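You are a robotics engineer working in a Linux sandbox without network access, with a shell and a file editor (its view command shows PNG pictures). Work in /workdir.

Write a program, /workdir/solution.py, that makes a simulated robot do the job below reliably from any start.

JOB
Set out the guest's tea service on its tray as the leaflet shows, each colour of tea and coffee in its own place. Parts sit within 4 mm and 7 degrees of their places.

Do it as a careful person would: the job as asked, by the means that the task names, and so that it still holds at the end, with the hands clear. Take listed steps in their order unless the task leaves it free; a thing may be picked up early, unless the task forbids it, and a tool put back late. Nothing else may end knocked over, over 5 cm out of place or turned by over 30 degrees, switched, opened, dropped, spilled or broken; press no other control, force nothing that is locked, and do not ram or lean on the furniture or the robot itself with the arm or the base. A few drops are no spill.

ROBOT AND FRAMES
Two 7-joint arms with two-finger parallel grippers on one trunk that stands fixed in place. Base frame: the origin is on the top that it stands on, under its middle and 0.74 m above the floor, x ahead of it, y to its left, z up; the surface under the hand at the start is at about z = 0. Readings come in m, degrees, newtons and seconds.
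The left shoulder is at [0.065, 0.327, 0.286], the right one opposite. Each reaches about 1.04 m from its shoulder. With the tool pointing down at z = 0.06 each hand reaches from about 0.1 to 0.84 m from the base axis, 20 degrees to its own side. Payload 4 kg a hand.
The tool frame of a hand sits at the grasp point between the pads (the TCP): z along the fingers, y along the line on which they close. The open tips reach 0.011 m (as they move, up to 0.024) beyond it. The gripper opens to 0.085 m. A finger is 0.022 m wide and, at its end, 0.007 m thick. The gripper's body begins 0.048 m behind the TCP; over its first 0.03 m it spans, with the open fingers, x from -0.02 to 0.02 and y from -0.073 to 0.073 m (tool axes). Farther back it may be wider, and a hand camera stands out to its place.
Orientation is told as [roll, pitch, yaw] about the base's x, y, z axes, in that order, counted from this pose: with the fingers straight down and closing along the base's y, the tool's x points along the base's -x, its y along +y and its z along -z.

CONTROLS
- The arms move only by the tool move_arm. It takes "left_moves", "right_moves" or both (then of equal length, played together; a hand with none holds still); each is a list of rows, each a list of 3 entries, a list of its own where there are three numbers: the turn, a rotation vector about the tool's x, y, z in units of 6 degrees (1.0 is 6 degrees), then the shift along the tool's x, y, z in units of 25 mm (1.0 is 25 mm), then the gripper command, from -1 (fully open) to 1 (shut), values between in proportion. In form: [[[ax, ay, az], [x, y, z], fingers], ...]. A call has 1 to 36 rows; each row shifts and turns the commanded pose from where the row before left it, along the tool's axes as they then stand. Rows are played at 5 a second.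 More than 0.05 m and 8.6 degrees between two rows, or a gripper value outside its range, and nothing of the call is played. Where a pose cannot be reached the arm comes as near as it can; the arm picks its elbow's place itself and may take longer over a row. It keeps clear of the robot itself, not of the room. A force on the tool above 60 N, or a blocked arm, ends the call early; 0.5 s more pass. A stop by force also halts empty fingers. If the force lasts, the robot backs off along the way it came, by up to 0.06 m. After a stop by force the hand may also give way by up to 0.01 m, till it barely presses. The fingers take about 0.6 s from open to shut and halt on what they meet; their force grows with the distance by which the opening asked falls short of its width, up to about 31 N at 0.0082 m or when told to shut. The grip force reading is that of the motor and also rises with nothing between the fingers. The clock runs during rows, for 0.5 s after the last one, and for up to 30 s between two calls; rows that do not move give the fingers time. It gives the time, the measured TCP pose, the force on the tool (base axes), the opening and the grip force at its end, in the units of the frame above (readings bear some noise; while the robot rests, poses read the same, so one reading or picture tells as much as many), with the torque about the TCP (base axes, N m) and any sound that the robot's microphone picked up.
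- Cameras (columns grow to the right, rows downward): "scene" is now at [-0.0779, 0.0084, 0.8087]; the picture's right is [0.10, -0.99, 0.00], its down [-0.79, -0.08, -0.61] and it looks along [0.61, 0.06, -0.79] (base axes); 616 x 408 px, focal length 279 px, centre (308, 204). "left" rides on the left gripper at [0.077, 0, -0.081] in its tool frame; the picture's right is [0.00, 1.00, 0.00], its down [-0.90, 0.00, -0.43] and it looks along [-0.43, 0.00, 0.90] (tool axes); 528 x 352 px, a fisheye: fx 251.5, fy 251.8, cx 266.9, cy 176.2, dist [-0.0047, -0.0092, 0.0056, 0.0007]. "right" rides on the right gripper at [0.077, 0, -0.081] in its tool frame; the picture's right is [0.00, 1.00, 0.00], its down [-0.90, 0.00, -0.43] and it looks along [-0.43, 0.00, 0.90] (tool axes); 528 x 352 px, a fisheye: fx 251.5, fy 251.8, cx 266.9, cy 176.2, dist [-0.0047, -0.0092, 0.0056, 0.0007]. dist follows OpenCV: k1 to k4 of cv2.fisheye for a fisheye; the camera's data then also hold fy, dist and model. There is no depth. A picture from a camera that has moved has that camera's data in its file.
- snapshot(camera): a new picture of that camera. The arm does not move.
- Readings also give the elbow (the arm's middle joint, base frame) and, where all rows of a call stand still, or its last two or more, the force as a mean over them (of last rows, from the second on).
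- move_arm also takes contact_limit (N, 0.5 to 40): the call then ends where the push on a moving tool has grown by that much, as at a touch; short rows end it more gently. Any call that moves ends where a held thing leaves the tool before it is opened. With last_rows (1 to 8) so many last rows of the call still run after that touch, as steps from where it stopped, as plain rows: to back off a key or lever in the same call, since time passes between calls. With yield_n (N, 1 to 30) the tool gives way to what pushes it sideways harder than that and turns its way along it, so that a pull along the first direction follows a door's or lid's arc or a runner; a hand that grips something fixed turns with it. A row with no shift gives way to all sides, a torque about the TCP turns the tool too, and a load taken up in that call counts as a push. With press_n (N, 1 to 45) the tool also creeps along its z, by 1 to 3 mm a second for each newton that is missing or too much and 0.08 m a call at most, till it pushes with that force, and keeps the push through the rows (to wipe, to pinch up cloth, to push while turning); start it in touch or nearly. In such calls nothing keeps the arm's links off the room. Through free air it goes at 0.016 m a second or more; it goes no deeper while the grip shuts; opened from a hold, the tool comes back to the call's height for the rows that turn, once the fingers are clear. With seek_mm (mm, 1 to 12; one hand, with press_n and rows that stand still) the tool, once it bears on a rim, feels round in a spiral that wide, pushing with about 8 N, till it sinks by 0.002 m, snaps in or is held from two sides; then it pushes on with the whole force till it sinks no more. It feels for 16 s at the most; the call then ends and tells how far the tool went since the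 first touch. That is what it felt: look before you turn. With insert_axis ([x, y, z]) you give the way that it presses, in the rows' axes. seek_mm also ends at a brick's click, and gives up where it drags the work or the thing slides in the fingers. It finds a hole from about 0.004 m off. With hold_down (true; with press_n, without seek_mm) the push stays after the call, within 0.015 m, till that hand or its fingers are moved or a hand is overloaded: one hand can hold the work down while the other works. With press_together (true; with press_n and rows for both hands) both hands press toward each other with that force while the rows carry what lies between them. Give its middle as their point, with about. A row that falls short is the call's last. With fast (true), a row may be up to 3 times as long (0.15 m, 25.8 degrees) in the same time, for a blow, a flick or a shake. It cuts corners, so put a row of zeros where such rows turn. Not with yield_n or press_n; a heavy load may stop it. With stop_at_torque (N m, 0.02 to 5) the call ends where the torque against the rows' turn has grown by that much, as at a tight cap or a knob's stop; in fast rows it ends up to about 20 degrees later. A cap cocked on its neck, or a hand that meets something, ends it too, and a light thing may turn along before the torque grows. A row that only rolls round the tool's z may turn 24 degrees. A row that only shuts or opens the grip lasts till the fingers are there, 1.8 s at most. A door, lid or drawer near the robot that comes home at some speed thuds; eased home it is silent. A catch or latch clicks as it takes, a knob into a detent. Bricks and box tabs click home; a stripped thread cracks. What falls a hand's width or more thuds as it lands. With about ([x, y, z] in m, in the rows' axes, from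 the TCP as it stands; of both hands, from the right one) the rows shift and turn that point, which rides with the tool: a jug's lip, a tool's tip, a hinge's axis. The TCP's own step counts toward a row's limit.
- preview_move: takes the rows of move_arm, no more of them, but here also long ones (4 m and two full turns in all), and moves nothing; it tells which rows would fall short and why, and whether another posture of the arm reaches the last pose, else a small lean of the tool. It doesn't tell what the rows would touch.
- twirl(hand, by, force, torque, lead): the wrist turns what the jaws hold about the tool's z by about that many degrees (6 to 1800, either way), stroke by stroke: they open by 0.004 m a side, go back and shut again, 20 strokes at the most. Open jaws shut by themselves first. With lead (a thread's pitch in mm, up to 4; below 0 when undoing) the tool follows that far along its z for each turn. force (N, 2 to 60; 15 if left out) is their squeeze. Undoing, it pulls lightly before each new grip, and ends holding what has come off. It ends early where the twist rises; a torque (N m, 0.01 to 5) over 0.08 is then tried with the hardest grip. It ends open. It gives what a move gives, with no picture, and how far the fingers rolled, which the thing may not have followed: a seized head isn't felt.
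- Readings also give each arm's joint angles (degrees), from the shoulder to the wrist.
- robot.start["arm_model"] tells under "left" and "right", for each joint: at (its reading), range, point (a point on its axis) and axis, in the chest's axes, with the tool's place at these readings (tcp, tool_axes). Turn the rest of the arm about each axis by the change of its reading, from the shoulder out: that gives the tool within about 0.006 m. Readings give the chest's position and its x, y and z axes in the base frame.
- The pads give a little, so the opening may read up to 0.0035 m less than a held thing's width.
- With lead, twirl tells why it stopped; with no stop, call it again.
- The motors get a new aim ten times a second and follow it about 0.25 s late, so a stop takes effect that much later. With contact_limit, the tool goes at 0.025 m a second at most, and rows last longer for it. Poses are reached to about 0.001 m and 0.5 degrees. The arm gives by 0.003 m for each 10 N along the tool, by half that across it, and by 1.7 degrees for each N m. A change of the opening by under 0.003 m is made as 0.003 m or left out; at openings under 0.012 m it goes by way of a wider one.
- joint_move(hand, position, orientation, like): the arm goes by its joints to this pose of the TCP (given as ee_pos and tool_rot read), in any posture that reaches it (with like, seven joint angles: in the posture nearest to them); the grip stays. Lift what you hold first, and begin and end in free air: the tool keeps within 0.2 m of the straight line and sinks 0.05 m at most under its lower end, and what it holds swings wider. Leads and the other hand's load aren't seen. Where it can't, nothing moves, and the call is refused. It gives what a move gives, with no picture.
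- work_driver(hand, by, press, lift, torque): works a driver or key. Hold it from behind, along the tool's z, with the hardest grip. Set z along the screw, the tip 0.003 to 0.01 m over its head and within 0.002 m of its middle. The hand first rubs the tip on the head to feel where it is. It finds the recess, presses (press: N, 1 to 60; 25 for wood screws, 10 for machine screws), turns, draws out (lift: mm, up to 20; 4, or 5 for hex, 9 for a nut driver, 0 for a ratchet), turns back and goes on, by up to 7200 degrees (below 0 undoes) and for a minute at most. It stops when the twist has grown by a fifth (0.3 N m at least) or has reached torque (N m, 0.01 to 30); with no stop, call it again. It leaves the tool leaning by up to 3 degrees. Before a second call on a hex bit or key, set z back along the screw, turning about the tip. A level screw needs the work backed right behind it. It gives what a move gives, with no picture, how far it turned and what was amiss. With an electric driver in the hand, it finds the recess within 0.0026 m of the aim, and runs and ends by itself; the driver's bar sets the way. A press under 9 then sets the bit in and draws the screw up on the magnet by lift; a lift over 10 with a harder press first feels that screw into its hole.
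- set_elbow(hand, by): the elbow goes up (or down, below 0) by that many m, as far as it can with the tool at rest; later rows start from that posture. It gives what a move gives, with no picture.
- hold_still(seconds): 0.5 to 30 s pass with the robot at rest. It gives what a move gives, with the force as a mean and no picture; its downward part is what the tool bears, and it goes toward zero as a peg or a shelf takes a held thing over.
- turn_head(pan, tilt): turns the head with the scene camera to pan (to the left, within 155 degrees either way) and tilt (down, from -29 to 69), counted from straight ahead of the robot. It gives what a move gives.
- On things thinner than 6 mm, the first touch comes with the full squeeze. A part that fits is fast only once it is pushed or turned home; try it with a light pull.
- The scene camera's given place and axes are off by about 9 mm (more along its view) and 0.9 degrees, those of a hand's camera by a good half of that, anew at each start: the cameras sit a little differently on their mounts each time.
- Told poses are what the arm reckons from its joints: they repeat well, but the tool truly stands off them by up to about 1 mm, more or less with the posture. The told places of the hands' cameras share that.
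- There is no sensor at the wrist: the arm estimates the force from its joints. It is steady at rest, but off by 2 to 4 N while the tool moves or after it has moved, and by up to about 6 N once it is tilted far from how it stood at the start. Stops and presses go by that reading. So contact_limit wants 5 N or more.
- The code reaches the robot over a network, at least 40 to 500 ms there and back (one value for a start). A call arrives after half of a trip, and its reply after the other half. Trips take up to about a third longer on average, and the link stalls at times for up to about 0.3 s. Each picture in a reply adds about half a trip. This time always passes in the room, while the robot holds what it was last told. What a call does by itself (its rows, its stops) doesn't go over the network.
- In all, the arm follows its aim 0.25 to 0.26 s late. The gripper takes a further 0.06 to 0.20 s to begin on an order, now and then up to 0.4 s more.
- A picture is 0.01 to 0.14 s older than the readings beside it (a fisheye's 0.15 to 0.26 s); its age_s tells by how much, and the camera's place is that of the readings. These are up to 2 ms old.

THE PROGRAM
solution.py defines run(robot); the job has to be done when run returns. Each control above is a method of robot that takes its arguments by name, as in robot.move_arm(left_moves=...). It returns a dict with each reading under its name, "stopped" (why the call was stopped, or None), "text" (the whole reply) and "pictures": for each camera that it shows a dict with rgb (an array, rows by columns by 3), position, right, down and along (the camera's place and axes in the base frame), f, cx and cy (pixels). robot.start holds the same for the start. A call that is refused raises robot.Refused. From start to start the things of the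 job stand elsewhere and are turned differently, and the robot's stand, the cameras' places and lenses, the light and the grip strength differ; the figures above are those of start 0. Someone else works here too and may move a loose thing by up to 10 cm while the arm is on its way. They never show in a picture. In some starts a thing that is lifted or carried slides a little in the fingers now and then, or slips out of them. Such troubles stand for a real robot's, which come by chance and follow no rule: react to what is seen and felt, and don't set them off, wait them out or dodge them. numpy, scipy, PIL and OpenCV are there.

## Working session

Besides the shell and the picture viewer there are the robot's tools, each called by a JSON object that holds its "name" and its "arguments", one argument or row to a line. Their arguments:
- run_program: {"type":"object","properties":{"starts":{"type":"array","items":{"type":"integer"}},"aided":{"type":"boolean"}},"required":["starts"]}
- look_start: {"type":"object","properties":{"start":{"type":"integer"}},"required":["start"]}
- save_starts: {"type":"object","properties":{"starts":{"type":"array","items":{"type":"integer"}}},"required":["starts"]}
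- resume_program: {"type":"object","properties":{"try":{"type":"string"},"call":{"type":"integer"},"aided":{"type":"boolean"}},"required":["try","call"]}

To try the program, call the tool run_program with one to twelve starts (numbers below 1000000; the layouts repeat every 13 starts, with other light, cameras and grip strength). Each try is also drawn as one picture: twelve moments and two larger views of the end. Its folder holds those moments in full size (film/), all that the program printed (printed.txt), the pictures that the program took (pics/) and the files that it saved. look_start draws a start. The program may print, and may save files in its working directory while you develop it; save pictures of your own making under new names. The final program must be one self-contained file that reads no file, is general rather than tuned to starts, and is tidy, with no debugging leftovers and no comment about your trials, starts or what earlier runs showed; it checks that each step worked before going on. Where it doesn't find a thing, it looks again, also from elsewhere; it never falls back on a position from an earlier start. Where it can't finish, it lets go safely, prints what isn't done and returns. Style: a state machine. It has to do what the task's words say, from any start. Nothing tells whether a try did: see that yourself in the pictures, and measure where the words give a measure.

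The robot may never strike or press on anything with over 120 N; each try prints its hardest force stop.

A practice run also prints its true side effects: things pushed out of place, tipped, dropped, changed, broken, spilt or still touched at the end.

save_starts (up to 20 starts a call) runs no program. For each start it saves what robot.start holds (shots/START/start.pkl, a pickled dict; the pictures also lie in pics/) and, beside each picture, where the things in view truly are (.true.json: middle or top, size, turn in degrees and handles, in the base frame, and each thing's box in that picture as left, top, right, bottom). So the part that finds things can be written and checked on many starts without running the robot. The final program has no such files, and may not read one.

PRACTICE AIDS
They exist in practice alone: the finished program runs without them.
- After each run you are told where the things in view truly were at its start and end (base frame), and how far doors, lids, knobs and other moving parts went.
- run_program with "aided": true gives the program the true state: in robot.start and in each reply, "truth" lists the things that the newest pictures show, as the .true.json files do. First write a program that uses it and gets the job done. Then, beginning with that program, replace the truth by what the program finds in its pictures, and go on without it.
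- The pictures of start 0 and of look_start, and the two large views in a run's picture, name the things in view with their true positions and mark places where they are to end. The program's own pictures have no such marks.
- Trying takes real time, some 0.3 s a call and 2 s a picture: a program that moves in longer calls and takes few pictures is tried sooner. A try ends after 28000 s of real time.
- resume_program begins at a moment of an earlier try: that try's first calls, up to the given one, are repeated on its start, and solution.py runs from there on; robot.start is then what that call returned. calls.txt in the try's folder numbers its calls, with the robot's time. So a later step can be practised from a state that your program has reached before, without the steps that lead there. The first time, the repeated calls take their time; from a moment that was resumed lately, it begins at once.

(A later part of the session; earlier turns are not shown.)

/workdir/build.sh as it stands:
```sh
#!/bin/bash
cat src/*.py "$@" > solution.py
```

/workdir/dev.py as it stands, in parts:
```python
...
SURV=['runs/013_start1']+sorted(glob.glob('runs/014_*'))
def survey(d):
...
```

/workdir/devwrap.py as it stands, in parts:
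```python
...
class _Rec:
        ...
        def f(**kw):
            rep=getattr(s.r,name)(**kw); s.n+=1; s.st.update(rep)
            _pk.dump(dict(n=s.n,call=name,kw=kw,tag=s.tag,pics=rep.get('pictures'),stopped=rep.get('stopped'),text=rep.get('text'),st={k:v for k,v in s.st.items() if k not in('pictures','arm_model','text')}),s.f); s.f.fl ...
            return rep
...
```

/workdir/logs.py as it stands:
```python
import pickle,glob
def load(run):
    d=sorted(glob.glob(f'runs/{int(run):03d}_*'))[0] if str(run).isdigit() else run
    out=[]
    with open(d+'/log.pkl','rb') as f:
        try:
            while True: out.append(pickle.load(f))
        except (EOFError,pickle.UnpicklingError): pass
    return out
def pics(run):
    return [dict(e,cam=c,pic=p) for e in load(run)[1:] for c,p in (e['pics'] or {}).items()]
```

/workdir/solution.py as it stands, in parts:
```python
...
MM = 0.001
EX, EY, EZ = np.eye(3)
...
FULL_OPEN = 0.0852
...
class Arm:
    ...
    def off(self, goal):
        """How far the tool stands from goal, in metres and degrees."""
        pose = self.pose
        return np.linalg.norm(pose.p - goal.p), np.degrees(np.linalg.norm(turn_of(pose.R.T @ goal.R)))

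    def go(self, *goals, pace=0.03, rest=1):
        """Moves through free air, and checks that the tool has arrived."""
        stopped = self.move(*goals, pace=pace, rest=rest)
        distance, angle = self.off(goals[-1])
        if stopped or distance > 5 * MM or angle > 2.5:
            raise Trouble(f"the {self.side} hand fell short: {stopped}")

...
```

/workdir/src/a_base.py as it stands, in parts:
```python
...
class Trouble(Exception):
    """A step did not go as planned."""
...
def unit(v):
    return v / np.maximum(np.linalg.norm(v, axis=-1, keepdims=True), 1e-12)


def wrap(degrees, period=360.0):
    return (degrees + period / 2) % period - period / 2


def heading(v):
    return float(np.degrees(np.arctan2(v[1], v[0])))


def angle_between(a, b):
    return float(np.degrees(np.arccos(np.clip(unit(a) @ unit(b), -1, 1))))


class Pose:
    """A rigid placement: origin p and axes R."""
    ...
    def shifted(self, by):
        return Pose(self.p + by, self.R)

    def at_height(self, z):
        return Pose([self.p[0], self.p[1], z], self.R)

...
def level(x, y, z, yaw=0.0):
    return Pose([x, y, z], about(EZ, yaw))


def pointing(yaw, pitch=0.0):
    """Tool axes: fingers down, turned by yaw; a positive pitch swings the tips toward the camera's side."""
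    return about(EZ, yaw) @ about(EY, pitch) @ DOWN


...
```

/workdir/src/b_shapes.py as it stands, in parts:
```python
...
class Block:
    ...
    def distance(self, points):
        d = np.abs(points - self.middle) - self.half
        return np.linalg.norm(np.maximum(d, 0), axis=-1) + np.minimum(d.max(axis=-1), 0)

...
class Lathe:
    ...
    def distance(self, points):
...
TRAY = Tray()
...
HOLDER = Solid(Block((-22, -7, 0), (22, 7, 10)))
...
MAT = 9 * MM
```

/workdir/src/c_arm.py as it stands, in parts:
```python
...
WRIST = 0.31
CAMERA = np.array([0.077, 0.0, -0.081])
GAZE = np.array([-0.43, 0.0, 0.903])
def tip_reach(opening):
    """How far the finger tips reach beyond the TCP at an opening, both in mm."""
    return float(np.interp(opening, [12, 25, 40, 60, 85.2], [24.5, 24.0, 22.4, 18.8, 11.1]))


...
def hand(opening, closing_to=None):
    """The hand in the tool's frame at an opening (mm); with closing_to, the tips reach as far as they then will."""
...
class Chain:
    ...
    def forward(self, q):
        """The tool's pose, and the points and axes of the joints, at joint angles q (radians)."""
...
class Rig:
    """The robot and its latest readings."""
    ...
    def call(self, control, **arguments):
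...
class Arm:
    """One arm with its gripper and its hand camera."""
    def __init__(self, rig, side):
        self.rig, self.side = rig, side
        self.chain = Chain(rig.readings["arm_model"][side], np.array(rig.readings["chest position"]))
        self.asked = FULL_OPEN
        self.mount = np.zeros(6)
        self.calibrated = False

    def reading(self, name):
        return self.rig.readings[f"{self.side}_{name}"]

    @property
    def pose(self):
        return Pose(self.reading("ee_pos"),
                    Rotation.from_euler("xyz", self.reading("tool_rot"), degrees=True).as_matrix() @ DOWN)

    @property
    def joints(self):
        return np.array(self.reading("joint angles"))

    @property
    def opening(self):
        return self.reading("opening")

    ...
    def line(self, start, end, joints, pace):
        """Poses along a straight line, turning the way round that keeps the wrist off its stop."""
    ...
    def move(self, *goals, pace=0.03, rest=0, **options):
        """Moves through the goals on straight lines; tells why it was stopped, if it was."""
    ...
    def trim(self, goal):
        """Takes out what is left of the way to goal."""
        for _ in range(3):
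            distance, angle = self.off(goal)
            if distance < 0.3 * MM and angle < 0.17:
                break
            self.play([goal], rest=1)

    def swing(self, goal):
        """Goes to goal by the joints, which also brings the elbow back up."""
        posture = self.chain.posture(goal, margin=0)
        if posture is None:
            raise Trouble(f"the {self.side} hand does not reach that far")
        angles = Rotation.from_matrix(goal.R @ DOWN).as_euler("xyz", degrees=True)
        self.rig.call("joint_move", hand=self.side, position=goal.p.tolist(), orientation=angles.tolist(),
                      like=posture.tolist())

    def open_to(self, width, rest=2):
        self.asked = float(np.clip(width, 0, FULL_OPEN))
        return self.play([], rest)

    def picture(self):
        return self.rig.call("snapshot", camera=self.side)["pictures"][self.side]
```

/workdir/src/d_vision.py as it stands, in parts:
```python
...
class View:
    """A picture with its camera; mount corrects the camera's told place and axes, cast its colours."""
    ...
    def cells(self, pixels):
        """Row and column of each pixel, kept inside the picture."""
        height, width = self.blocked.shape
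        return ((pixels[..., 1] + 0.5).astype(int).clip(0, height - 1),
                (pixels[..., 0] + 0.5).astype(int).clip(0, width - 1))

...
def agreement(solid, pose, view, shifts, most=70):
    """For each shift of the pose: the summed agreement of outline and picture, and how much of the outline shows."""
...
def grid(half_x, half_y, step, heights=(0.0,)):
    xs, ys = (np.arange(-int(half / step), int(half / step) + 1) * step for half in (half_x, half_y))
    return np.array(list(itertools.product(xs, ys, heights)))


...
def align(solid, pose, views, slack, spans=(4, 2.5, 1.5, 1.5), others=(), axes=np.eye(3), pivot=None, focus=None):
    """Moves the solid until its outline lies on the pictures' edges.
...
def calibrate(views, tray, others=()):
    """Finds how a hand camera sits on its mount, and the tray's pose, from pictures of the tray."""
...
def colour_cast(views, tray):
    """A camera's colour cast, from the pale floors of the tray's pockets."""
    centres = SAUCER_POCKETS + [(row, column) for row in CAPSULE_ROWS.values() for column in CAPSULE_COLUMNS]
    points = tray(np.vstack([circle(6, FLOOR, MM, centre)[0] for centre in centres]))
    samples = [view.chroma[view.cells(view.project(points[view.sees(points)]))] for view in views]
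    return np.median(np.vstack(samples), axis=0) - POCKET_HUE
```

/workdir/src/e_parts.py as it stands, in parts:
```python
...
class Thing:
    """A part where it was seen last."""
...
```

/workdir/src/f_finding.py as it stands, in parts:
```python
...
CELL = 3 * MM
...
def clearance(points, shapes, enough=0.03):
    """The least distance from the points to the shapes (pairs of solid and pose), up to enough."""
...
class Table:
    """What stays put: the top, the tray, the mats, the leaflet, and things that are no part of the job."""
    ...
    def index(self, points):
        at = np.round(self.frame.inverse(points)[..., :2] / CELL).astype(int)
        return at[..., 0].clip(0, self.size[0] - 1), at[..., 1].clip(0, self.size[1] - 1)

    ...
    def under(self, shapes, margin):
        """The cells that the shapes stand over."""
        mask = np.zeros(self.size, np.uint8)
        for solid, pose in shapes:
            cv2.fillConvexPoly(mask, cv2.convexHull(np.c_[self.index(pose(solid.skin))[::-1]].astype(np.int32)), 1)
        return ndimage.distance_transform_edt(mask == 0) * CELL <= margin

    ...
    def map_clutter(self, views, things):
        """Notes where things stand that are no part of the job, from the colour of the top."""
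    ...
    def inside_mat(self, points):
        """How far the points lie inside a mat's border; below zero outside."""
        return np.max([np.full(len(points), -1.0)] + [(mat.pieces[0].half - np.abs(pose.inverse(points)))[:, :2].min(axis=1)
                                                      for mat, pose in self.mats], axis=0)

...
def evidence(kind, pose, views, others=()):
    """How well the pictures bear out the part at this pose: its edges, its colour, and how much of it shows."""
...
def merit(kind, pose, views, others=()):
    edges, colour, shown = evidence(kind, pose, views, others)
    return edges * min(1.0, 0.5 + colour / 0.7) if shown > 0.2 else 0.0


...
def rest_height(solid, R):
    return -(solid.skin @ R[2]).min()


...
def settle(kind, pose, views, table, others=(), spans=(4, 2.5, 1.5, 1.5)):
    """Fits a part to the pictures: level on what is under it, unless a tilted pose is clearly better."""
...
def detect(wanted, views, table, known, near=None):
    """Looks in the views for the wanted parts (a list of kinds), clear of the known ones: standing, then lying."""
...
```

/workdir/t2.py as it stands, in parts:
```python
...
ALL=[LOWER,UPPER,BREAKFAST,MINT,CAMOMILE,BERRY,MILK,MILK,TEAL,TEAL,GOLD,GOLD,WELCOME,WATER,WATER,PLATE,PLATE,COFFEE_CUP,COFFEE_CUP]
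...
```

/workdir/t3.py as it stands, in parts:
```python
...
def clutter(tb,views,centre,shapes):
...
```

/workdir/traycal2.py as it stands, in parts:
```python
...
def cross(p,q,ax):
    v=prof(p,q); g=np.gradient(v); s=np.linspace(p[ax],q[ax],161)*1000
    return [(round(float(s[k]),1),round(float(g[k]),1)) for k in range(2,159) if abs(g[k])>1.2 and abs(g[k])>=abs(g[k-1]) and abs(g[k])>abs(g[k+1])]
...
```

View /workdir/v/a.png

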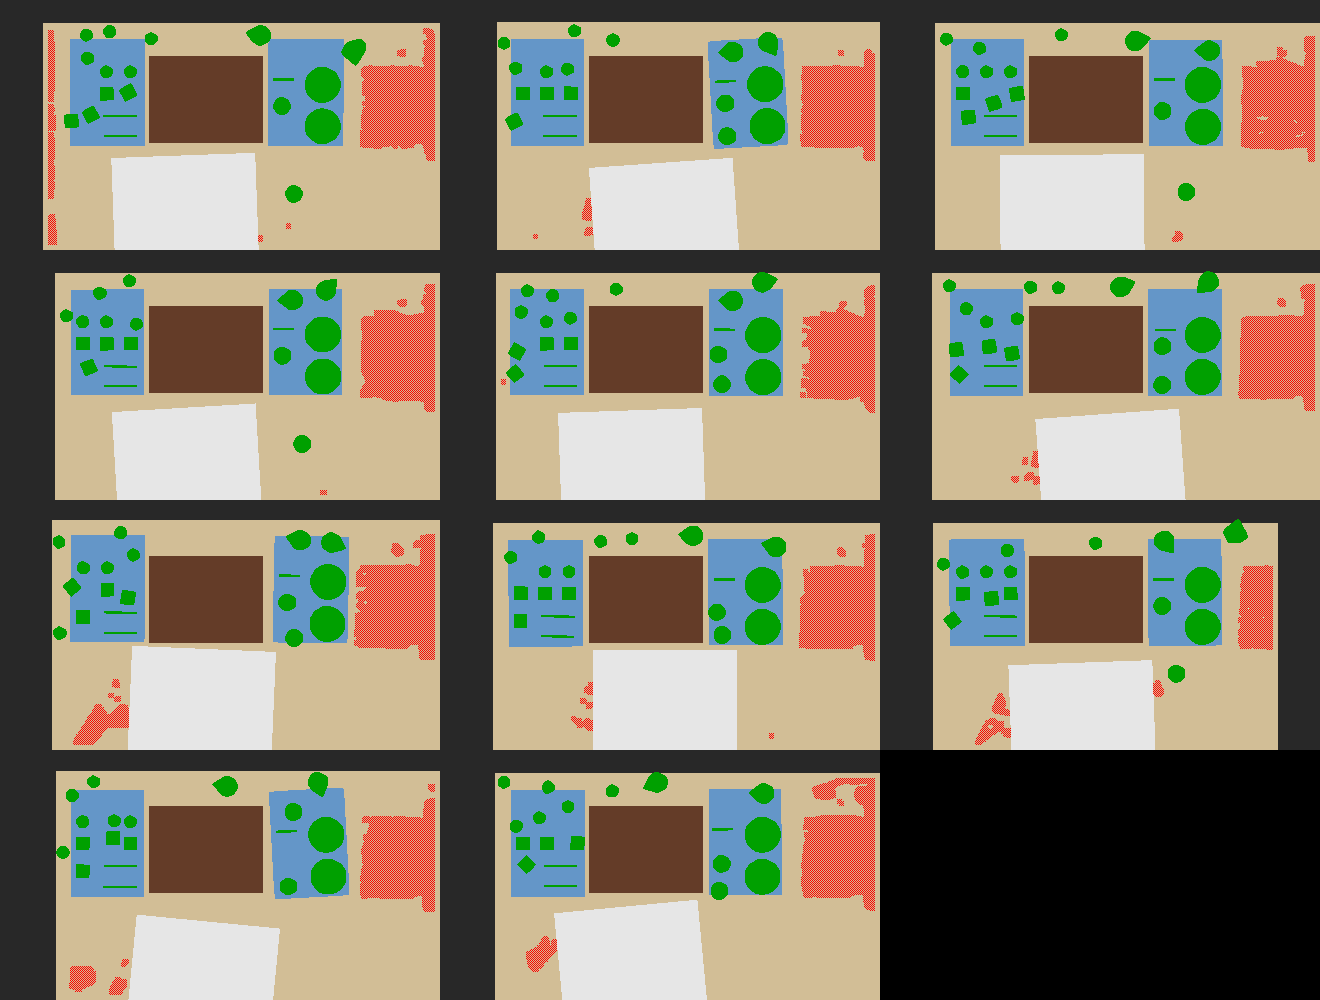

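```bash
cd /workdir && sed -i '/self.bare = bare/d' src/f_finding.py && python - <<'E'
def sub(f,a,b,n=1):
    s=open(f).read(); assert s.count(a)>=1,(f,a); open(f,'w').write(s.replace(a,b,n))
sub('src/c_arm.py','''        self.mount = np.zeros(6)
        self.calibrated = False
''','''        self.mount, self.cast = np.zeros(6), np.zeros(2)
        self.home = Pose([0.36, np.copysign(0.55, self.chain.shoulder[1]), 0.38],
                         pointing(180 + np.copysign(35, self.chain.shoulder[1])))
''')
sub('src/c_arm.py','''    @property
    def force(self):
        return np.array(self.reading("contact_force"))

''','')
sub('src/c_arm.py','''    def swing(self, goal):
        """Goes to goal by the joints, which also brings the elbow back up."""
        posture = self.chain.posture(goal, margin=0)
        if posture is None:
            raise Trouble(f"the {self.side} hand does not reach that far")
''','''    def raised(self, pose, height):
        """The pose lifted to at least that height, and drawn in as far as the reach then asks."""
        pose = pose.at_height(max(pose.p[2], height))
        wrist = pose.p - WRIST * pose.R[:, 2] - self.chain.shoulder
        beyond = np.hypot(*wrist[:2]) - np.sqrt(max(0.722 ** 2 - wrist[2] ** 2, 0.01))
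        return pose.shifted(-unit(wrist * [1, 1, 0]) * max(beyond, 0))

    def sweep(self, goal):
        """The tool's poses on a swing to goal."""
        posture = self.chain.posture(goal, margin=0)
        if posture is None:
            return []
        return [self.chain.forward(q)[0] for q in np.radians(np.linspace(self.joints, posture, 24))]

    def swing(self, goal):
        """Goes to goal by the joints, which also brings the elbow back up."""
        posture = self.chain.posture(goal, margin=0)
        if posture is None:
            raise Trouble(f"the {self.side} hand does not reach that far")
''')
sub('src/c_arm.py','''    def picture(self):
        return self.rig.call("snapshot", camera=self.side)["pictures"][self.side]
''','''    def look(self):
        picture = self.rig.call("snapshot", camera=self.side)["pictures"][self.side]
        return View(picture, self.mount, self.cast, self.pose, self.opening)
''')
E
cat > src/g_planning.py <<'E'


# --------------------------------------------------------------------------- planning

ROOMY = 6 * MM
LIFT = 0.07


def inside_box(points, low, high):
    return points[((points > low) & (points < high)).all(axis=1)]


class Obstacles:
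    """What a hand and its load have to keep clear of: known shapes, and points on other things."""

    def __init__(self, shapes, clutter):
        self.shapes, self.clutter = shapes, clutter
        self.skins = [pose(solid.skin) for solid, pose in shapes]
        self.boxes = [(skin.min(axis=0), skin.max(axis=0)) for skin in self.skins]

    def gaps(self, solid, pose, enough):
        """The distances from the solid to the table and to each shape that is nearer than enough."""
        points, inverse = pose(solid.skin), pose.inverse
        low, high = points.min(axis=0) - enough, points.max(axis=0) + enough
        gaps = [points[:, 2].min()]
        for (other, place), skin, (least, most) in zip(self.shapes, self.skins, self.boxes):
            if (low < most).all() and (high > least).all():
                mine, theirs = inside_box(points, least - enough, most + enough), inside_box(skin, low, high)
                gaps.append(min(other.distance(place.inverse(mine)).min(initial=enough),
                                solid.distance(inverse(theirs)).min(initial=enough)))
        return np.minimum(gaps, enough)

    def crowding(self, solid, pose):
        """How much of the clutter is in the solid's way."""
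        near = self.clutter[np.linalg.norm(self.clutter - pose(solid.middle), axis=1) < solid.reach]
        return np.clip(1 - solid.distance(pose.inverse(near)) / ROOMY, 0, 2).sum()

    def clear(self, solid, pose, margin):
        return self.gaps(solid, pose, margin).min() >= margin


@lru_cache(maxsize=None)
def grips(kind):
    """The tool's poses in the part's frame that fit the part, each with a cost."""
    hold, found = kind.hold, []
    own = Obstacles([(kind.solid, Pose(EZ))], None)
    for spot, (rank, depth), yaw, pitch in itertools.product(hold.spots, enumerate(hold.depths), hold.yaws, hold.pitches):
        R = pointing(yaw, pitch)
        grip = Pose((np.array(spot) + R[:, 2] * (depth - tip_reach(hold.width))) * MM, R)
        if hold.feel or all(own.clear(hand(hold.width + gap, hold.width), grip.shifted(EZ), 2.5 * MM) for gap in (8, 16)):
            found.append((0.35 * rank, grip))
    return found


def lean_cost(R):
    """What speaks against the tool's axes: its lean, and the slope of the line on which it closes."""
    lean, slope = angle_between(R[:, 2], -EZ), abs(np.degrees(np.arcsin(R[2, 1])))
    return (lean / 25) ** 2 + (slope / 14) ** 2 if lean < 70 and slope < 40 else np.inf


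def reach_cost(arm, tool, obstacles):
    """What speaks against the arm's posture at a pose of the tool, and the angle of its last joint there."""
    posture = arm.chain.posture(tool)
    if posture is None or arm.chain.posture(tool.shifted(EZ * LIFT), margin=2) is None:
        return np.inf, 0.0
    points = arm.chain.forward(np.radians(posture))[1]
    links = np.vstack([np.linspace(points[a], points[b], 12) for a, b in ((1, 3), (3, 5), (5, 6))])
    if clearance(links, obstacles.shapes, 0.07) < 0.07:
        return np.inf, 0.0
    stretched, straight_wrist = max(0, 35 - posture[3]) / 15, max(0, 15 - abs(posture[5])) / 10
    return stretched ** 2 + straight_wrist ** 2 + (posture[6] / 220) ** 4, posture[6]


@dataclass
class Stance:
    """One end of a move: the part's pose, the opening (mm) of the jaws around it and the angle of the last joint."""

    cost: float
    part: Pose
    opening: float
    wrist: float


def stances_at(arm, poses, grip, hold, obstacles, gaps, drops=(0,)):
    """The ways in which the arm can have the part at each of the poses; gaps maps a finger's gap to its cost."""
    found = []
    for pose in poses:
        cost = lean_cost(pose.R @ grip.R)
        if cost < np.inf:
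            reach, wrist = reach_cost(arm, pose @ grip, obstacles)
            cost += reach
        options = []
        for drop, (gap, extra) in itertools.product(drops, gaps.items()):
            extra += 0.12 * drop
            if cost == np.inf or options and min(option.cost for option in options) <= cost + extra:
                continue
            part, opening = pose.shifted(EZ * drop * MM), max(hold.width + 2 * gap, 13)
            jaws = hand(opening, hold.width)
            room = obstacles.gaps(jaws, part @ grip, ROOMY)
            if room.min() > 0.6 * MM:
                extra += 4 * ((1 - room / ROOMY) ** 3).sum() + 2 * np.log1p(obstacles.crowding(jaws, part @ grip))
                options.append(Stance(cost + extra, part, opening, wrist))
        found += sorted(options, key=lambda option: option.cost)[:1]
    return found


PICK_GAPS = {7: 0.0, 5: 0.2, 3: 0.8, 2: 1.6}
RELEASE_GAPS = {5: 0.0, 3: 0.1, 1.7: 0.4}


@dataclass
class Plan:
    """How an arm brings a part to a place, or to a free spot if place is None.

    grip is the tool's pose in the part's frame, goal the part's pose when it is let go; openings are in mm."""

    cost: float
    arm: Arm
    thing: Thing
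    grip: Pose
    goal: Pose
    taking: float
    leaving: float
    place: Place = None


def plan_move(thing, goals, place, arms, obstacles, limit=np.inf):
    """The cheapest way to bring the part to one of the goals, or None; arms maps each arm to the cost of using it."""
    kind, best = thing.kind, None
    starts = [thing.pose @ turned for turned in kind.turns]
    bounds = [(rank + min(lean_cost(start.R @ grip.R) for start in starts)
               + min(lean_cost(goal.R @ grip.R) for goal in goals) + extra, rank + extra, arm, grip)
              for rank, grip in grips(kind) for arm, extra in arms.items()]
    for bound, cost, arm, grip in sorted(bounds, key=lambda entry: entry[0]):
        if bound >= limit:
            break
        picks = stances_at(arm, starts, grip, kind.hold, obstacles, PICK_GAPS)
        puts = picks and stances_at(arm, goals, grip, kind.hold, obstacles, RELEASE_GAPS, place.drops if place else (0,))
        for pick, put in itertools.product(picks, puts):
            total = cost + pick.cost + put.cost + abs(pick.wrist - put.wrist) / 300
            if total < (best.cost if best else limit):
                turned = thing.pose.inverse @ pick.part
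                best = Plan(total, arm, thing, turned @ grip, put.part @ turned.inverse, pick.opening, put.opening, place)
                limit = min(limit, 0.8 * total - 0.2)
    return best


def free_spots(thing, table, shapes, count=2):
    """Level spots near the part that have the most room around them."""
    taken = table.under([(TRAY, table.tray), *table.holders, *shapes], 0) | table.behind_leaflet | ~table.top
    taken[table.index(table.clutter)] = True
    room = ndimage.distance_transform_edt(~taken).ravel() * CELL
    inside = table.inside_mat(table.cells)
    score = np.minimum(room, 0.1) - 0.08 * np.linalg.norm(table.cells - thing.middle, axis=1)
    score[(room < thing.kind.solid.reach + 0.012) | (np.abs(inside) < thing.kind.solid.reach)] = -np.inf
    spots = []
    while len(spots) < count and score.max() > -np.inf:
        best = score.argmax()
        spots.append(table.cells[best] + EZ * MAT * (inside[best] > 0))
        score[np.linalg.norm(table.cells - spots[-1], axis=1) < 0.06] = -np.inf
    return spots


def resting(kind, spot, R):
    """The part's pose on a spot, turned to the given axes."""
    return Pose(spot - R @ kind.solid.middle * [1, 1, 0] + EZ * rest_height(kind.solid, R), R)


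def carrying_route(arm, goal, obstacles, loads, lowest=0.0):
    """Poses up, across and down to goal, as low as clears everything; loads are solids with their poses in the tool."""
    start = arm.pose
    for height in np.arange(max(lowest, min(start.p[2], goal.p[2])), 0.5, 0.012):
        up, over = arm.raised(start, height), arm.raised(goal, height)
        across = [up, *arm.line(up, over, arm.joints, 0.015)[0]]
        if all(obstacles.clear(solid, pose @ held, 0.014) for solid, held in loads for pose in across):
            return [start.at_height(min(up.p[2], start.p[2] + LIFT)), up, over,
                    goal.at_height(min(over.p[2], goal.p[2] + LIFT)), goal]
    raise Trouble("there is no free way")


def viewpoint(arm, target, distance, side):
    """A pose from which the hand camera looks at target, the hand turned by about side from the line of the arm."""
    azimuth = heading(target - arm.chain.shoulder)
    choices = sorted((abs(tilt - 12) / 15 + abs(wrap(yaw - side)) / 40, tilt, yaw)
                     for tilt in (12, 0, 25, -15, -30) for yaw in range(0, 360, 15))
    for _, tilt, yaw in choices:
        R = pointing(azimuth + yaw, 25.5 - tilt)
        pose = Pose(target - R @ (CAMERA + distance * GAZE), R)
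        pose = pose.at_height(max(pose.p[2], 0.33 if pose.p[0] < 0.42 else 0.2))
        if arm.chain.posture(pose, margin=8) is not None:
            return pose
    return None
E
cat > t4.py <<'E'
from dev import *
from t2 import ALL
from multiprocessing import Pool
def job(d):
    cv2.setNumThreads(1)
    V,tray,T=survey(d); F=[Thing(ALL[i],Pose(p,R)) for i,p,R in pickle.load(open(d+'/found.pkl','rb'))]
    tb=Table(tray,[v for v in V if v.tag!='cal']); tb.map_clutter(V,F)
    class Rb: start=load(d)[0]['start']
    rig=Rig(Rb); arms=[Arm(rig,'left'),Arm(rig,'right')]; cur=arms[0]; S=[]; o=d[-7:]+' '
    for pl in LEAFLET_STEPS:
        t0=time.time(); best=None
        for th in [f for f in F if f.kind is pl.kind]:
            ob=Obstacles(tb.shapes+[f.shape for f in F+S if f is not th],tb.clutter)
            p=plan_move(th,[pl.on(tray)@t for t in th.kind.turns],pl,{a:0.5*(a is not cur) for a in arms},ob,best.cost if best else np.inf)
            best=p or best
        if best is None:
            o+=f'{pl.kind.name[:4]}:NONE({time.time()-t0:.0f}s) '; th=[f for f in F if f.kind is pl.kind][0]
        else:
            p=best; th=p.thing; cur=p.arm; a,b=th.pose@p.grip,p.goal@p.grip
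            dr=(p.goal.p[2]/MM-pl.at[2])
            o+=f"{pl.kind.name[:4]}:{p.arm.side[0]}{p.cost:.1f}"+(f"/L{angle_between(a.R[:,2],-EZ):.0f},{angle_between(b.R[:,2],-EZ):.0f}" if max(lean_cost(a.R),lean_cost(b.R))>.02 else '')+(f"/d{dr:.0f}" if dr>.5 else '')+(f"/g{(p.taking-th.kind.hold.width)/2:.0f}" if p.taking-th.kind.hold.width<9 else '')+(f"({time.time()-t0:.0f}s) " if time.time()-t0>3 else ' ')
        F.remove(th); S.append(Thing(th.kind,pl.on(tray)))
    return o
if __name__=='__main__':
    with Pool(2) as p: print('\n'.join(p.map(job,[SURV[int(i)] for i in sys.argv[1:]] or SURV,1)))
E
time OMP_NUM_THREADS=1 python t4.py
```

```text
_start1 lowe:l0.1 uppe:l0.2 brea:l0.2 mint:l0.2 camo:l1.1/d3 berr:l3.5/d6 milk:l0.4/L10,10 milk:l2.8/L10,10(4s) teal:l0.5 teal:l2.6/L20,20 gold:l0.4 gold:l0.5 wate:l0.0 wate:l0.0 welc:l0.1 sauc:l1.2 sauc:l1.2 cup:l0.1 cup:NONE(0s) 
start13 lowe:l0.1 uppe:l0.3 brea:l0.3 mint:l0.2 camo:l1.1/d3 berr:l3.5/d6 milk:l0.0 milk:l2.4(5s) teal:l0.4 teal:l0.5 gold:l0.5 gold:l0.5 wate:l0.0 wate:l0.0 welc:l0.4/L10,10 sauc:r1.7 sauc:r1.2 cup:r0.2 cup:r0.5 
start15 lowe:l0.1 uppe:l0.3 brea:l0.2 mint:l0.2 camo:l1.1/d6 berr:l3.5/d6 milk:l0.0 milk:l2.4(5s) teal:l0.5 teal:l0.5 gold:l0.5 gold:l2.5/L20,20 wate:l0.0 wate:l0.0 welc:l0.1 sauc:l1.2 sauc:l1.2 cup:l0.4/L10,10 cup:l0.6 
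start17 lowe:l0.1 uppe:l0.2 brea:l0.2 mint:l0.2 camo:l1.1/d3 berr:l3.5/d6 milk:l0.0 milk:l2.7/L10,10(3s) teal:l0.5 teal:l0.8/L10,10 gold:l0.5 gold:l0.5 wate:l0.0 wate:l0.0 welc:l0.1 sauc:l1.2 sauc:l1.2 cup:l0.2 cup:l0.8/L10,10 
start18 lowe:l0.1 uppe:l0.2 brea:l0.2 mint:l0.2 camo:l1.1/d3 berr:l3.5/d6 milk:l0.0 milk:l2.7/L10,10(3s) teal:l0.5 teal:l0.8/L10,10 gold:l0.5 gold:l0.5 wate:l0.0 wate:l0.0 welc:l0.1 sauc:l1.2 sauc:l1.2 cup:l0.0 cup:l2.0/L20,20 
start19 lowe:l0.1 uppe:l0.3 brea:l0.2 mint:l0.3 camo:l1.1/d6 berr:l3.5/d6 milk:l0.8/L10,10 milk:l3.2/L16,10(3s) teal:l0.5 teal:l12.9/L45,45 gold:l0.8/L10,10 gold:l0.8/L10,10 wate:l0.0 wate:l0.0 welc:l0.2 sauc:l1.2 sauc:l1.2 cup:l0.6 cup:l0.6/L10,10 
start21 lowe:l0.1 uppe:l0.3 brea:l0.2 mint:l0.2 camo:l1.1/d3 berr:l3.8/L10,10/d6 milk:l0.1 milk:l2.7/L10,10 teal:l0.5 teal:l4.2/L30,30 gold:l0.5 gold:l3.2/L13,30 wate:l0.0 wate:l0.0 welc:l0.2 sauc:l1.2 sauc:l1.2 cup:l0.0 cup:l0.6 
start22 lowe:l0.1 uppe:l0.3 brea:l0.2 mint:l0.2 camo:l1.1/d6 berr:l3.6/d6 milk:l0.0 milk:l4.6/L20,20 teal:l0.5 teal:l0.5 gold:l0.6 gold:l7.5/L23,45 wate:l0.0 wate:l0.0 welc:l0.2 sauc:l1.2 sauc:l1.2 cup:l0.0 cup:l0.1 
start23 lowe:l0.1 uppe:l0.3 brea:l0.2 mint:l0.2 camo:l1.1/d6 berr:l3.5/d6 milk:l0.0 milk:l2.8/L10,10(4s) teal:l0.5 teal:l3.1/L20,20 gold:l0.8/L10,10 gold:l0.8/L10,10 wate:l0.0 wate:l0.0 welc:l0.2 sauc:l1.2 sauc:l1.2 cup:l0.5 cup:NONE(0s) 
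start24 lowe:l0.1 uppe:l0.3 brea:l0.3 mint:l0.3 camo:l1.1/d3 berr:l3.5/d6 milk:l0.0 milk:l2.5(4s) teal:l0.4 teal:l0.5 gold:l0.4 gold:l0.5 wate:l0.3/L10,10 wate:r0.5 welc:r0.1 sauc:r1.2 sauc:r1.2 cup:r0.0 cup:r0.5 
start25 lowe:l0.1 uppe:l0.2 brea:l0.2 mint:l0.3 camo:l1.1/d3 berr:l3.5/d6 milk:l0.0 milk:l2.4(3s) teal:l0.5 teal:l4.2/L30,30 gold:l0.5 gold:l2.9/L8,30 wate:l0.0 wate:l0.0 welc:l0.1 sauc:l1.2 sauc:l1.2 cup:l0.1 cup:l0.5/L10,10 
real	1m46.976s
user	3m10.558s
sys	0m2.008s
```

```bash
cd /workdir && cat > src/h_job.py <<'E'


# --------------------------------------------------------------------------- the job

SURVEY_SPOTS = [(-0.03, 0.28), (0.11, 0.34), (0.12, 0.0), (0.11, -0.37), (0.0, -0.27), (-0.17, -0.35)]
RETRY_OFFSETS = [(0, 0), (0, 0), (1, 0), (-1, 0), (0, 1), (0, -1), (1, 1), (-1, -1), (1, -1), (-1, 1)]
TOUCH = 6.0


class State(Enum):
    FIND_TRAY = auto()
    SURVEY = auto()
    CHOOSE = auto()
    SEARCH = auto()
    APPROACH = auto()
    GRASP = auto()
    CARRY = auto()
    SEAT = auto()
    RELEASE = auto()
    RECOVER = auto()
    INSPECT = auto()
    FINISH = auto()
    DONE = auto()


class Job:
    """The state machine: each state is the method of its name, and returns the state that follows."""

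    def __init__(self, robot):
        self.rig = Rig(robot)
        self.arms = [Arm(self.rig, side) for side in ("right", "left")]
        self.arm = None
        self.tray = self.table = self.plan = self.held = None
        self.loose, self.seated, self.last_seen = [], {}, []
        self.tries = Counter()

    def run(self):
        state = State.FIND_TRAY
        while state is not State.DONE:
            try:
                state = getattr(self, state.name.lower())()
            except Trouble as trouble:
                print(f"{state.name.lower()}: {trouble}")
                state = State.RECOVER if self.may_try("recover", 25) else State.FINISH

    # ---- what is known

    def may_try(self, what, most):
        self.tries[what] += 1
        return self.tries[what] <= most

    def shapes(self, but=None):
        return [thing.shape for thing in [*self.loose, *self.seated.values()] if thing is not but]

    def around(self, point, but=None):
        """The shapes that may hide something at the point."""
        return [(solid, pose) for solid, pose in self.shapes(but) + self.table.holders
                if np.linalg.norm(pose(solid.middle) - point) < solid.reach + 0.11]

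    def obstacles(self, but=None):
        return Obstacles(self.table.shapes + self.shapes(but), self.table.clutter)

    def open_places(self):
        return [place for place in LEAFLET_STEPS if place not in self.seated]

    def missing(self):
        kinds = Counter(place.kind for place in self.open_places()) - Counter(thing.kind for thing in self.loose)
        return list(kinds.elements())

    def lose(self, thing, where=None):
        self.loose.remove(thing)
        self.last_seen.append(thing.middle if where is None else where)

    # ---- moving the empty hand

    def use(self, arm):
        if self.arm not in (None, arm):
            self.travel(self.arm.home)
        self.arm = arm

    def travel(self, goal):
        """Rises until the swing to above goal is clear, swings there and comes down."""
        arm = self.arm
        obstacles = self.obstacles() if self.table else Obstacles([], None)
        for height in (0.2, 0.25, 0.3, 0.35, 0.4):
            if arm.pose.p[2] < height - 0.01:
                arm.go(arm.raised(arm.pose, height), pace=0.04, rest=0)
            over = arm.raised(goal, height)
            sweep = arm.sweep(over)
            if sweep and all(obstacles.clear(hand(85), pose, 0.035) for pose in sweep):
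                arm.swing(over)
                if arm.off(goal)[0] > 3 * MM:
                    arm.go(goal, pace=0.04, rest=2)
                return
        raise Trouble(f"there is no free way for the {arm.side} hand")

    def look_at(self, target, distance, sides):
        """Pictures of the target from each of the sides that the arm in use can reach."""
        views = []
        for side in sides:
            pose = viewpoint(self.arm, target, distance, side)
            if pose is not None:
                self.travel(pose)
                views.append(self.arm.look())
        return views

    def arm_for(self, point):
        return self.arms[int(point[1] > -0.02)]

    # ---- states: looking

    def find_tray(self):
        """Parks the arms, then finds the tray with the head's camera."""
        for arm in self.arms:
            arm.go(arm.raised(arm.pose, 0.36))
            arm.swing(arm.home)
        shifts, best = grid(0.16, 0.55, 0.007), (0.0, None, None)
        for pan, spread in ((None, 20), (0, 20), (30, 180), (-25, 180)):
            if pan is not None:
                self.rig.call("turn_head", pan=pan, tilt=52)
            view = View(self.rig.call("snapshot", camera="scene")["pictures"]["scene"])
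            for yaw in range(-spread, spread + 1, 4):
                scores, _ = agreement(TRAY, level(0.53, 0.15, 0, yaw), view, shifts, 150)
                if scores.max() > best[0]:
                    best = scores.max(), level(0.53, 0.15, 0, yaw).shifted(shifts[scores.argmax()]), view
            if best[0] > 0.42:
                self.tray = align(TRAY, best[1], [best[2]], (30, 30, 0, 0, 0, 5)).pose
                return State.SURVEY
        print("The tray was not found.")
        return State.FINISH

    def survey_with(self, arm):
        """Pictures of the tray and of the arm's side of the table; on the first visit they calibrate its camera."""
        self.use(arm)
        outward = (self.tray.p - arm.chain.shoulder) * [1, 1, 0]
        middle = self.tray.p - unit(outward) * np.clip(np.linalg.norm(outward) - 0.62, 0, 0.12)
        views = of_tray = self.look_at(middle + EZ * 0.01, 0.28, (90, 180, 270))
        for spot in SURVEY_SPOTS:
            if self.arm_for(self.tray([*spot, 0])) is arm:
                views = views + self.look_at(self.tray([*spot, 0]), 0.32, (180,))
        if self.arm_for(self.tray.p + EY * 0.1) is arm:
            views = views + self.look_at(self.tray([-0.1, 0, 0.1]), 0.3, (180,))
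        if not np.any(arm.mount):
            shifts, guesses = grid(0.05, 0.05, 0.004), []
            for yaw in range(-6, 7, 2):
                pose = level(*self.tray.p, self.tray.yaw + yaw)
                scores = sum(agreement(TRAY, pose, view, shifts, 150)[0] for view in of_tray) + np.zeros(len(shifts))
                guesses.append((scores.max(), pose.shifted(shifts[scores.argmax()])))
            mount, fit = calibrate(views, max(guesses, key=lambda pair: pair[0])[1])
            if fit.support < 0.6:
                return []
            arm.mount, arm.cast, self.tray = mount, colour_cast(of_tray, fit.pose), fit.pose
            for view in views:
                view.cast = arm.cast
        return views

    def survey(self):
        """Looks over the whole table and finds the parts that are not yet in place."""
        if not self.may_try("survey", 5):
            return State.FINISH
        views = [view for arm in sorted(self.arms, key=lambda arm: arm is self.arm_for(self.tray.p + EY * 0.1))
                 for view in self.survey_with(arm)]
        if len(views) < 5:
            raise Trouble("the hand cameras do not show the tray")
        first = self.table is None
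        if first:
            self.table = Table(self.tray, views)
        self.loose = detect([place.kind for place in self.open_places()], views, self.table, list(self.seated.values()))
        self.last_seen = []
        if first:
            self.table.holders = [(HOLDER, thing.pose) for thing in self.loose if thing.kind.fold == 2]
            self.table.map_clutter(views, self.loose)
        return State.CHOOSE

    def search(self):
        """Looks again where something has gone from its spot."""
        spot = self.last_seen.pop() * [1, 1, 0]
        self.use(self.arm_for(spot))
        views = self.look_at(spot, 0.28, (110, 250, 180))
        for thing in list(self.loose):
            if np.linalg.norm((thing.middle - spot)[:2]) < 0.13 and self.gone(thing, views):
                self.loose.remove(thing)
        self.loose += detect(self.missing(), views, self.table, [*self.loose, *self.seated.values()], near=spot)
        return State.CHOOSE

    def gone(self, thing, views):
        """Whether the views show that the part is no longer where it was."""
        others = self.around(thing.middle, but=thing)
        if evidence(thing.kind, thing.pose, views, others)[2] < 0.6:
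            return False
        fit = align(thing.kind.solid, thing.pose, views, (3, 3, 3, 0, 0, 0), (6, 3, 1.5), others)
        return merit(thing.kind, fit.pose, views, others) < 0.25

    # ---- states: moving one part

    def choose(self):
        """Plans the leaflet's next step."""
        if not self.open_places():
            return State.INSPECT
        if self.last_seen:
            return State.SEARCH
        place = self.open_places()[0]
        things = [thing for thing in self.loose if thing.kind is place.kind]
        if not things:
            return State.SURVEY
        if not self.may_try(place, 12):
            return State.FINISH
        arms = {arm: 0.5 * (arm is not self.arm) for arm in self.arms if np.any(arm.mount)}
        goals, self.plan = [place.on(self.tray) @ turned for turned in place.kind.turns], None
        for thing in things:
            self.plan = plan_move(thing, goals, place, arms, self.obstacles(but=thing),
                                  self.plan.cost if self.plan else np.inf) or self.plan
        if self.plan is None:
            raise Trouble(f"no way was found to move the {place.kind.name}")
        return State.APPROACH

    def way_in(self, tool):
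        """The way back out from a pose of the tool: upward, square to the line on which the jaws close."""
        return unit(EZ - tool.R[:, 1] * tool.R[2, 1])

    def approach(self):
        """Hovers over the part and measures it from two sides."""
        plan, arm, thing = self.plan, self.plan.arm, self.plan.thing
        self.use(arm)
        if arm.asked < FULL_OPEN:
            arm.open_to(FULL_OPEN)
        tool, obstacles = thing.pose @ plan.grip, self.obstacles()
        for height in np.arange(tool.p[2] + 0.045, 0.3, 0.01):
            hovers = [arm.raised(tool.shifted(tool.R[:, 1] * [1, 1, 0] * side), height) for side in (-0.04, 0, 0.04)]
            if all(obstacles.clear(hand(85), pose, 0.015) and not obstacles.crowding(hand(85), pose) for pose in hovers):
                break
        self.travel(hovers[0])
        views = [arm.look()]
        arm.go(hovers[2], rest=2)
        views.append(arm.look())
        for other in list(self.loose):
            if other is not thing and np.linalg.norm(other.middle - thing.middle) < 0.17 and self.gone(other, views):
                self.lose(other)
        seen = settle(thing.kind, thing.pose, views, self.table, self.around(thing.middle, but=thing), (8, 4, 2.5, 1.5, 1.5))
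        if seen.merit < 0.35:
            self.lose(thing)
        if self.last_seen:
            return State.CHOOSE
        moved = np.linalg.norm(seen.middle - thing.middle) > 7 * MM or angle_between(seen.pose.R[:, 2], thing.pose.R[:, 2]) > 8
        thing.pose = seen.pose
        if moved:
            return State.CHOOSE
        arm.asked = plan.taking * MM
        arm.go(arm.raised(thing.pose @ plan.grip, height), rest=0)
        return State.GRASP

    def grasp(self):
        """Comes down around the part, makes sure that it is still there, and closes the jaws."""
        plan, arm, thing = self.plan, self.arm, self.plan.thing
        hold, tool = thing.kind.hold, thing.pose @ plan.grip
        back = self.way_in(tool)
        arm.go(tool.shifted(back * 0.035), pace=0.02)
        arm.trim(tool.shifted(back * 0.035))
        end = tool.shifted(back * 3 * MM * hold.feel)
        stopped = arm.move(end, pace=0.004, rest=2, contact_limit=TOUCH)
        if stopped and arm.off(end)[0] > 2 * MM or self.gone(thing, [arm.look()]):
            arm.go(tool.shifted(back * LIFT))
            self.lose(thing)
            return State.CHOOSE
        if hold.feel:
            arm.move(tool.shifted(-EZ * 4 * MM), pace=0.8 * MM, contact_limit=TOUCH - 1)
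            thing.pose = thing.pose.shifted(EZ * (arm.pose.p[2] + 1 * MM - tool.p[2]))
            tool = thing.pose @ plan.grip
        arm.trim(tool)
        width = hold.width * MM
        for _ in range(3):
            arm.open_to(width - hold.squeeze * MM, rest=3)
            if arm.opening - arm.asked > 0.6 * min(hold.squeeze, 4) * MM:
                break
            width = arm.opening - 1 * MM
        if arm.opening - arm.asked < 1.5 * MM or abs(arm.opening / MM - hold.width) > 1.5 + 0.15 * hold.width:
            arm.open_to(plan.taking * MM)
            arm.go(tool.shifted(back * LIFT))
            self.lose(thing)
            return State.CHOOSE
        self.held = tool.inverse @ thing.pose
        return State.CARRY

    def entry(self):
        """How far over its goal the held part is still clear of everything."""
        plan = self.plan
        return (plan.place.entry if plan.place else 0) * MM + 5 * MM

    def carry(self):
        """Lifts the part and brings it over its goal."""
        plan, arm, thing = self.plan, self.arm, self.plan.thing
        over = plan.goal.shifted(EZ * self.entry()) @ self.held.inverse
        loads = [(hand(round(arm.opening / MM)), Pose()), (thing.kind.solid, self.held)]
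        way = np.linspace(thing.middle, plan.goal.p, 20)[:, :2]
        tops = [other.pose(other.kind.solid.skin)[:, 2].max() for other in self.loose
                if other is not thing and np.linalg.norm(way - other.middle[:2], axis=1).min() < 0.13]
        lowest = max(tops, default=0) + 0.012 + arm.pose.p[2] - thing.pose(thing.kind.solid.skin)[:, 2].min()
        route = carrying_route(arm, over, self.obstacles(but=thing), loads, lowest)
        arm.go(arm.pose.shifted(EZ * 0.012), pace=0.006, rest=0)
        arm.go(*route, pace=0.025, rest=2)
        return State.SEAT

    def aim(self):
        """The tool's pose that puts the held part at its goal, from a picture of both."""
        plan, arm, kind = self.plan, self.arm, self.plan.thing.kind
        view = arm.look()
        others = self.around(plan.goal.p, but=plan.thing)
        pose = arm.pose @ self.held
        closing = unit(arm.pose.R[:, 1] * [1, 1, 0])
        axes = np.c_[np.cross(closing, EZ), closing, EZ]
        fit = align(kind.solid, pose, [view], (1, 0.5, 0, 0, 0, 2 * (kind.fold == 1)), (6, 3, 1.5, 1.5), axes=axes)
        if kind.fold != 2 and fit.support > 0.4:
            self.held = arm.pose.inverse @ fit.pose
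        tray = align(TRAY, self.tray, [view], (3, 3, 0, 0, 0, 0.1), (5, 3, 1.5, 1.5),
                     others + [(kind.solid, arm.pose @ self.held)], pivot=plan.goal.p, focus=plan.goal.p)
        goal = tray.pose @ self.tray.inverse @ plan.goal
        return goal @ self.held.inverse

    def seat(self):
        """Lowers the part into its place until it touches, and checks by the height that it has gone in."""
        plan, arm = self.plan, self.arm
        drop = plan.goal.p[2] - plan.place.at[2] * MM if plan.place else 0.0
        for offset in RETRY_OFFSETS:
            tool = self.aim()
            tool = tool.shifted(self.tray.R @ [*offset, 0] * MM)
            arm.go(tool.shifted(EZ * self.entry()), pace=0.01)
            arm.trim(tool.shifted(EZ * self.entry()))
            arm.move(tool.shifted(-EZ * (0 if drop > MM else 4 * MM)), pace=1.2 * MM, rest=1, contact_limit=TOUCH)
            if arm.pose.p[2] - tool.p[2] < 2.2 * MM:
                return State.RELEASE
            arm.go(arm.pose.at_height(tool.p[2] + self.entry()), pace=0.008, rest=2)
        raise Trouble(f"the {plan.thing.kind.name} does not go in")

    def release(self):
        """Lets go, backs off, and checks in a picture where the part has come to stand."""
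        plan, arm, thing = self.plan, self.arm, self.plan.thing
        arm.open_to(plan.leaving * MM, rest=3)
        self.held, thing.pose = None, plan.goal
        back = self.way_in(arm.pose)
        arm.go(arm.pose.shifted(back * 0.02), pace=0.008, rest=0)
        arm.go(arm.pose.shifted(back * 0.035), rest=0)
        arm.open_to(FULL_OPEN, rest=3)
        arm.look()
        if plan.place:
            thing.pose = plan.goal.at_height(plan.place.at[2] * MM)
            self.loose.remove(thing)
            self.seated[plan.place] = thing
        return State.CHOOSE

    def recover(self):
        return State.FINISH

    def inspect(self):
        self.use(self.arm_for(self.tray.p))
        self.look_at(self.tray.p, 0.3, (130, 230))
        return State.FINISH

    def finish(self):
        if self.arm and not self.held:
            self.travel(self.arm.home)
        for place in self.open_places():
            print(f"Not done: the {place.kind.name} is not in its place.")
        return State.DONE


def run(robot):
    Job(robot).run()
E
cat > devwrap.py <<'E'

# ---- dev wrapper
import pickle as _pk, time as _tm, traceback as _tb
class _Rec:
    def __init__(s,r):
        s.r=r; s.start=r.start; s.Refused=r.Refused; s.log=[]; s.st=dict(r.start); s.tag=''; s.n=0; s.f=open('log.pkl','wb')
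        _pk.dump(dict(start=r.start),s.f)
    def __getattr__(s,name):
        def f(**kw):
            rep=getattr(s.r,name)(**kw); s.n+=1; s.st.update(rep)
            pics=rep.get('pictures') if name=='snapshot' else None
            _pk.dump(dict(n=s.n,call=name,kw=kw,tag=s.tag,pics=pics,stopped=rep.get('stopped'),text=rep.get('text'),st={k:v for k,v in s.st.items() if k not in('pictures','arm_model','text')}),s.f); s.f.flush()
            return rep
        return f
_KINDS={p.kind.name:p.kind for p in LEAFLET_STEPS}
_NAMED={id(v):k for k,v in list(globals().items()) if isinstance(v,(Kind,Solid,Hold))}
_NAMED.update({id(p):('P',i) for i,p in enumerate(LEAFLET_STEPS)})
class _P(_pk.Pickler):
    def persistent_id(s,o):
        if isinstance(o,Rig): return 'RIG'
        if isinstance(o,Table): return 'TABLE'
        if isinstance(o,View): return 'VIEW'
        return _NAMED.get(id(o))
def _save(job,name):
    import os; os.makedirs('state',exist_ok=True)
    d={k:v for k,v in job.__dict__.items()}
    with open(f'state/{REC.n:04d}_{name}.pkl','wb') as f: _P(f).dump(d)
    if job.table is not None and getattr(job.table,'_saved',None)!=len(job.table.clutter):
        job.table._saved=len(job.table.clutter)
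        with open('state/table.pkl','wb') as f: _P(f).dump({k:v for k,v in job.table.__dict__.items() if k!='cells'})
def _wrap(name):
    f=getattr(Job,name)
    def g(self,*a,**k):
        pl=self.plan; REC.tag=name+(':'+pl.thing.kind.name if pl else ''); n0=REC.n; t0=_tm.process_time()
        _save(self,name); out='!'
        try:
            r=f(self,*a,**k); out=r.name; return r
        except Trouble as t: out='TROUBLE '+str(t); raise
        finally:
            pl=self.plan; x=''
            if name=='choose' and pl and out=='APPROACH': x=f'{pl.thing.kind.name} {pl.arm.side} cost {pl.cost:.1f} at {pl.thing.middle.round(3)} tilt {pl.thing.pose.tilt:.0f} lean {angle_between((pl.thing.pose@pl.grip).R[:,2],-EZ):.0f},{angle_between((pl.goal@pl.grip).R[:,2],-EZ):.0f} {"" if pl.place else "STAGE"}'
            if name in('survey','search'): x=str([k.name for k in self.missing()])
            with open('trace.txt','a') as o: o.write(f'{n0}-{REC.n} t{REC.st["clock"]:.0f} cpu{_tm.process_time()-t0:.0f} {name} -> {out} {x}\n')
    setattr(Job,name,g)
for _s in State:
    if _s is not State.DONE: _wrap(_s.name.lower())
_run=run
def run(robot):
    global REC
    np.set_printoptions(precision=4,suppress=True,linewidth=200)
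    REC=_Rec(robot); t=_tm.time()
    try: _run(REC)
    finally: print('real s',round(_tm.time()-t),'cpu',round(_tm.process_time()),'calls',REC.n,'clock',REC.st['clock'])
E
./build.sh devwrap.py && python -c "import solution" && echo ok
```

```text
ok
```

{"name": "run_program", "arguments": {
  "starts": [0],
  "aided": true
}}

```text
start 0: the program crashed; ended at 0 s after 0 calls; force stops 0; side effects: none; picture: runs/015_start0/film.png
truly, at the start (base frame, m): tea tray middle [0.53, 0.065, 0.017], turned 90.0 degrees; saucer middle [0.449, -0.299, 0.019], turned 93.0 degrees; coffee cup middle [0.694, -0.305, 0.037], turned -148.0 degrees; small water bottle middle [0.419, -0.179, 0.075], turned 93.0 degrees; saucer middle [0.575, -0.292, 0.019], turned 93.0 degrees; coffee cup middle [0.671, -0.188, 0.037], turned 93.0 degrees; small water bottle middle [0.518, -0.172, 0.075], turned 151.0 degrees; welcome card middle [0.584, -0.174, 0.052], turned 93.0 degrees; lower divider middle [0.42, 0.323, 0.025], turned 90.0 degrees; upper divider middle [0.48, 0.323, 0.029], turned 90.0 degrees; breakfast tea carton middle [0.548, 0.363, 0.034], turned 90.0 degrees; mint tea carton middle [0.464, 0.461, 0.034], turned -153.0 degrees; camomile tea carton middle [0.548, 0.291, 0.034], turned 90.0 degrees; berry tea carton middle [0.548, 0.435, 0.034], turned 90.0 degrees; coffee capsule middle [0.699, 0.491, 0.014], turned -117.0 degrees; coffee capsule middle [0.613, 0.363, 0.023], turned 90.0 degrees
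truly, at the end (base frame, m): tea tray middle [0.53, 0.065, 0.017], turned 90.0 degrees; saucer middle [0.449, -0.299, 0.019], turned 93.0 degrees; coffee cup middle [0.694, -0.305, 0.037], turned -148.0 degrees; small water bottle middle [0.419, -0.179, 0.075], turned 93.0 degrees; saucer middle [0.575, -0.292, 0.019], turned 93.0 degrees; coffee cup middle [0.671, -0.188, 0.037], turned 93.0 degrees; small water bottle middle [0.518, -0.172, 0.075], turned 151.0 degrees; welcome card middle [0.584, -0.174, 0.052], turned 93.0 degrees; lower divider middle [0.42, 0.323, 0.025], turned 90.0 degrees; upper divider middle [0.48, 0.323, 0.029], turned 90.0 degrees; breakfast tea carton middle [0.548, 0.363, 0.034], turned 90.0 degrees; mint tea carton middle [0.464, 0.461, 0.034], turned -153.0 degrees; camomile tea carton middle [0.548, 0.291, 0.034], turned 90.0 degrees; berry tea carton middle [0.548, 0.435, 0.034], turned 90.0 degrees; coffee capsule middle [0.699, 0.491, 0.014], turned -117.0 degrees; coffee capsule middle [0.613, 0.363, 0.023], turned 90.0 degrees
real s 0 cpu 0 calls 0 clock 0.0
Traceback (most recent call last):
  File "solution.py", line 1782, in run
    try: _run(REC)
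         ~~~~^^^^^
  File "solution.py", line 1730, in run
    Job(robot).run()
    ~~~~~~~~~~~~~~^^
  File "solution.py", line 1404, in run
    state = getattr(self, state.name.lower())()
  File "solution.py", line 1765, in g
    _save(self,name); out='!'
    ~~~~~^^^^^^^^^^^
  File "solution.py", line 1757, in _save
    with open(f'state/{REC.n:04d}_{name}.pkl','wb') as f: _P(f).dump(d)
                                                          ~~~~~~~~~~^^^
_pickle.PicklingError: Can't pickle <class '<run_path>.Arm'>: import of module '<run_path>' failed
```

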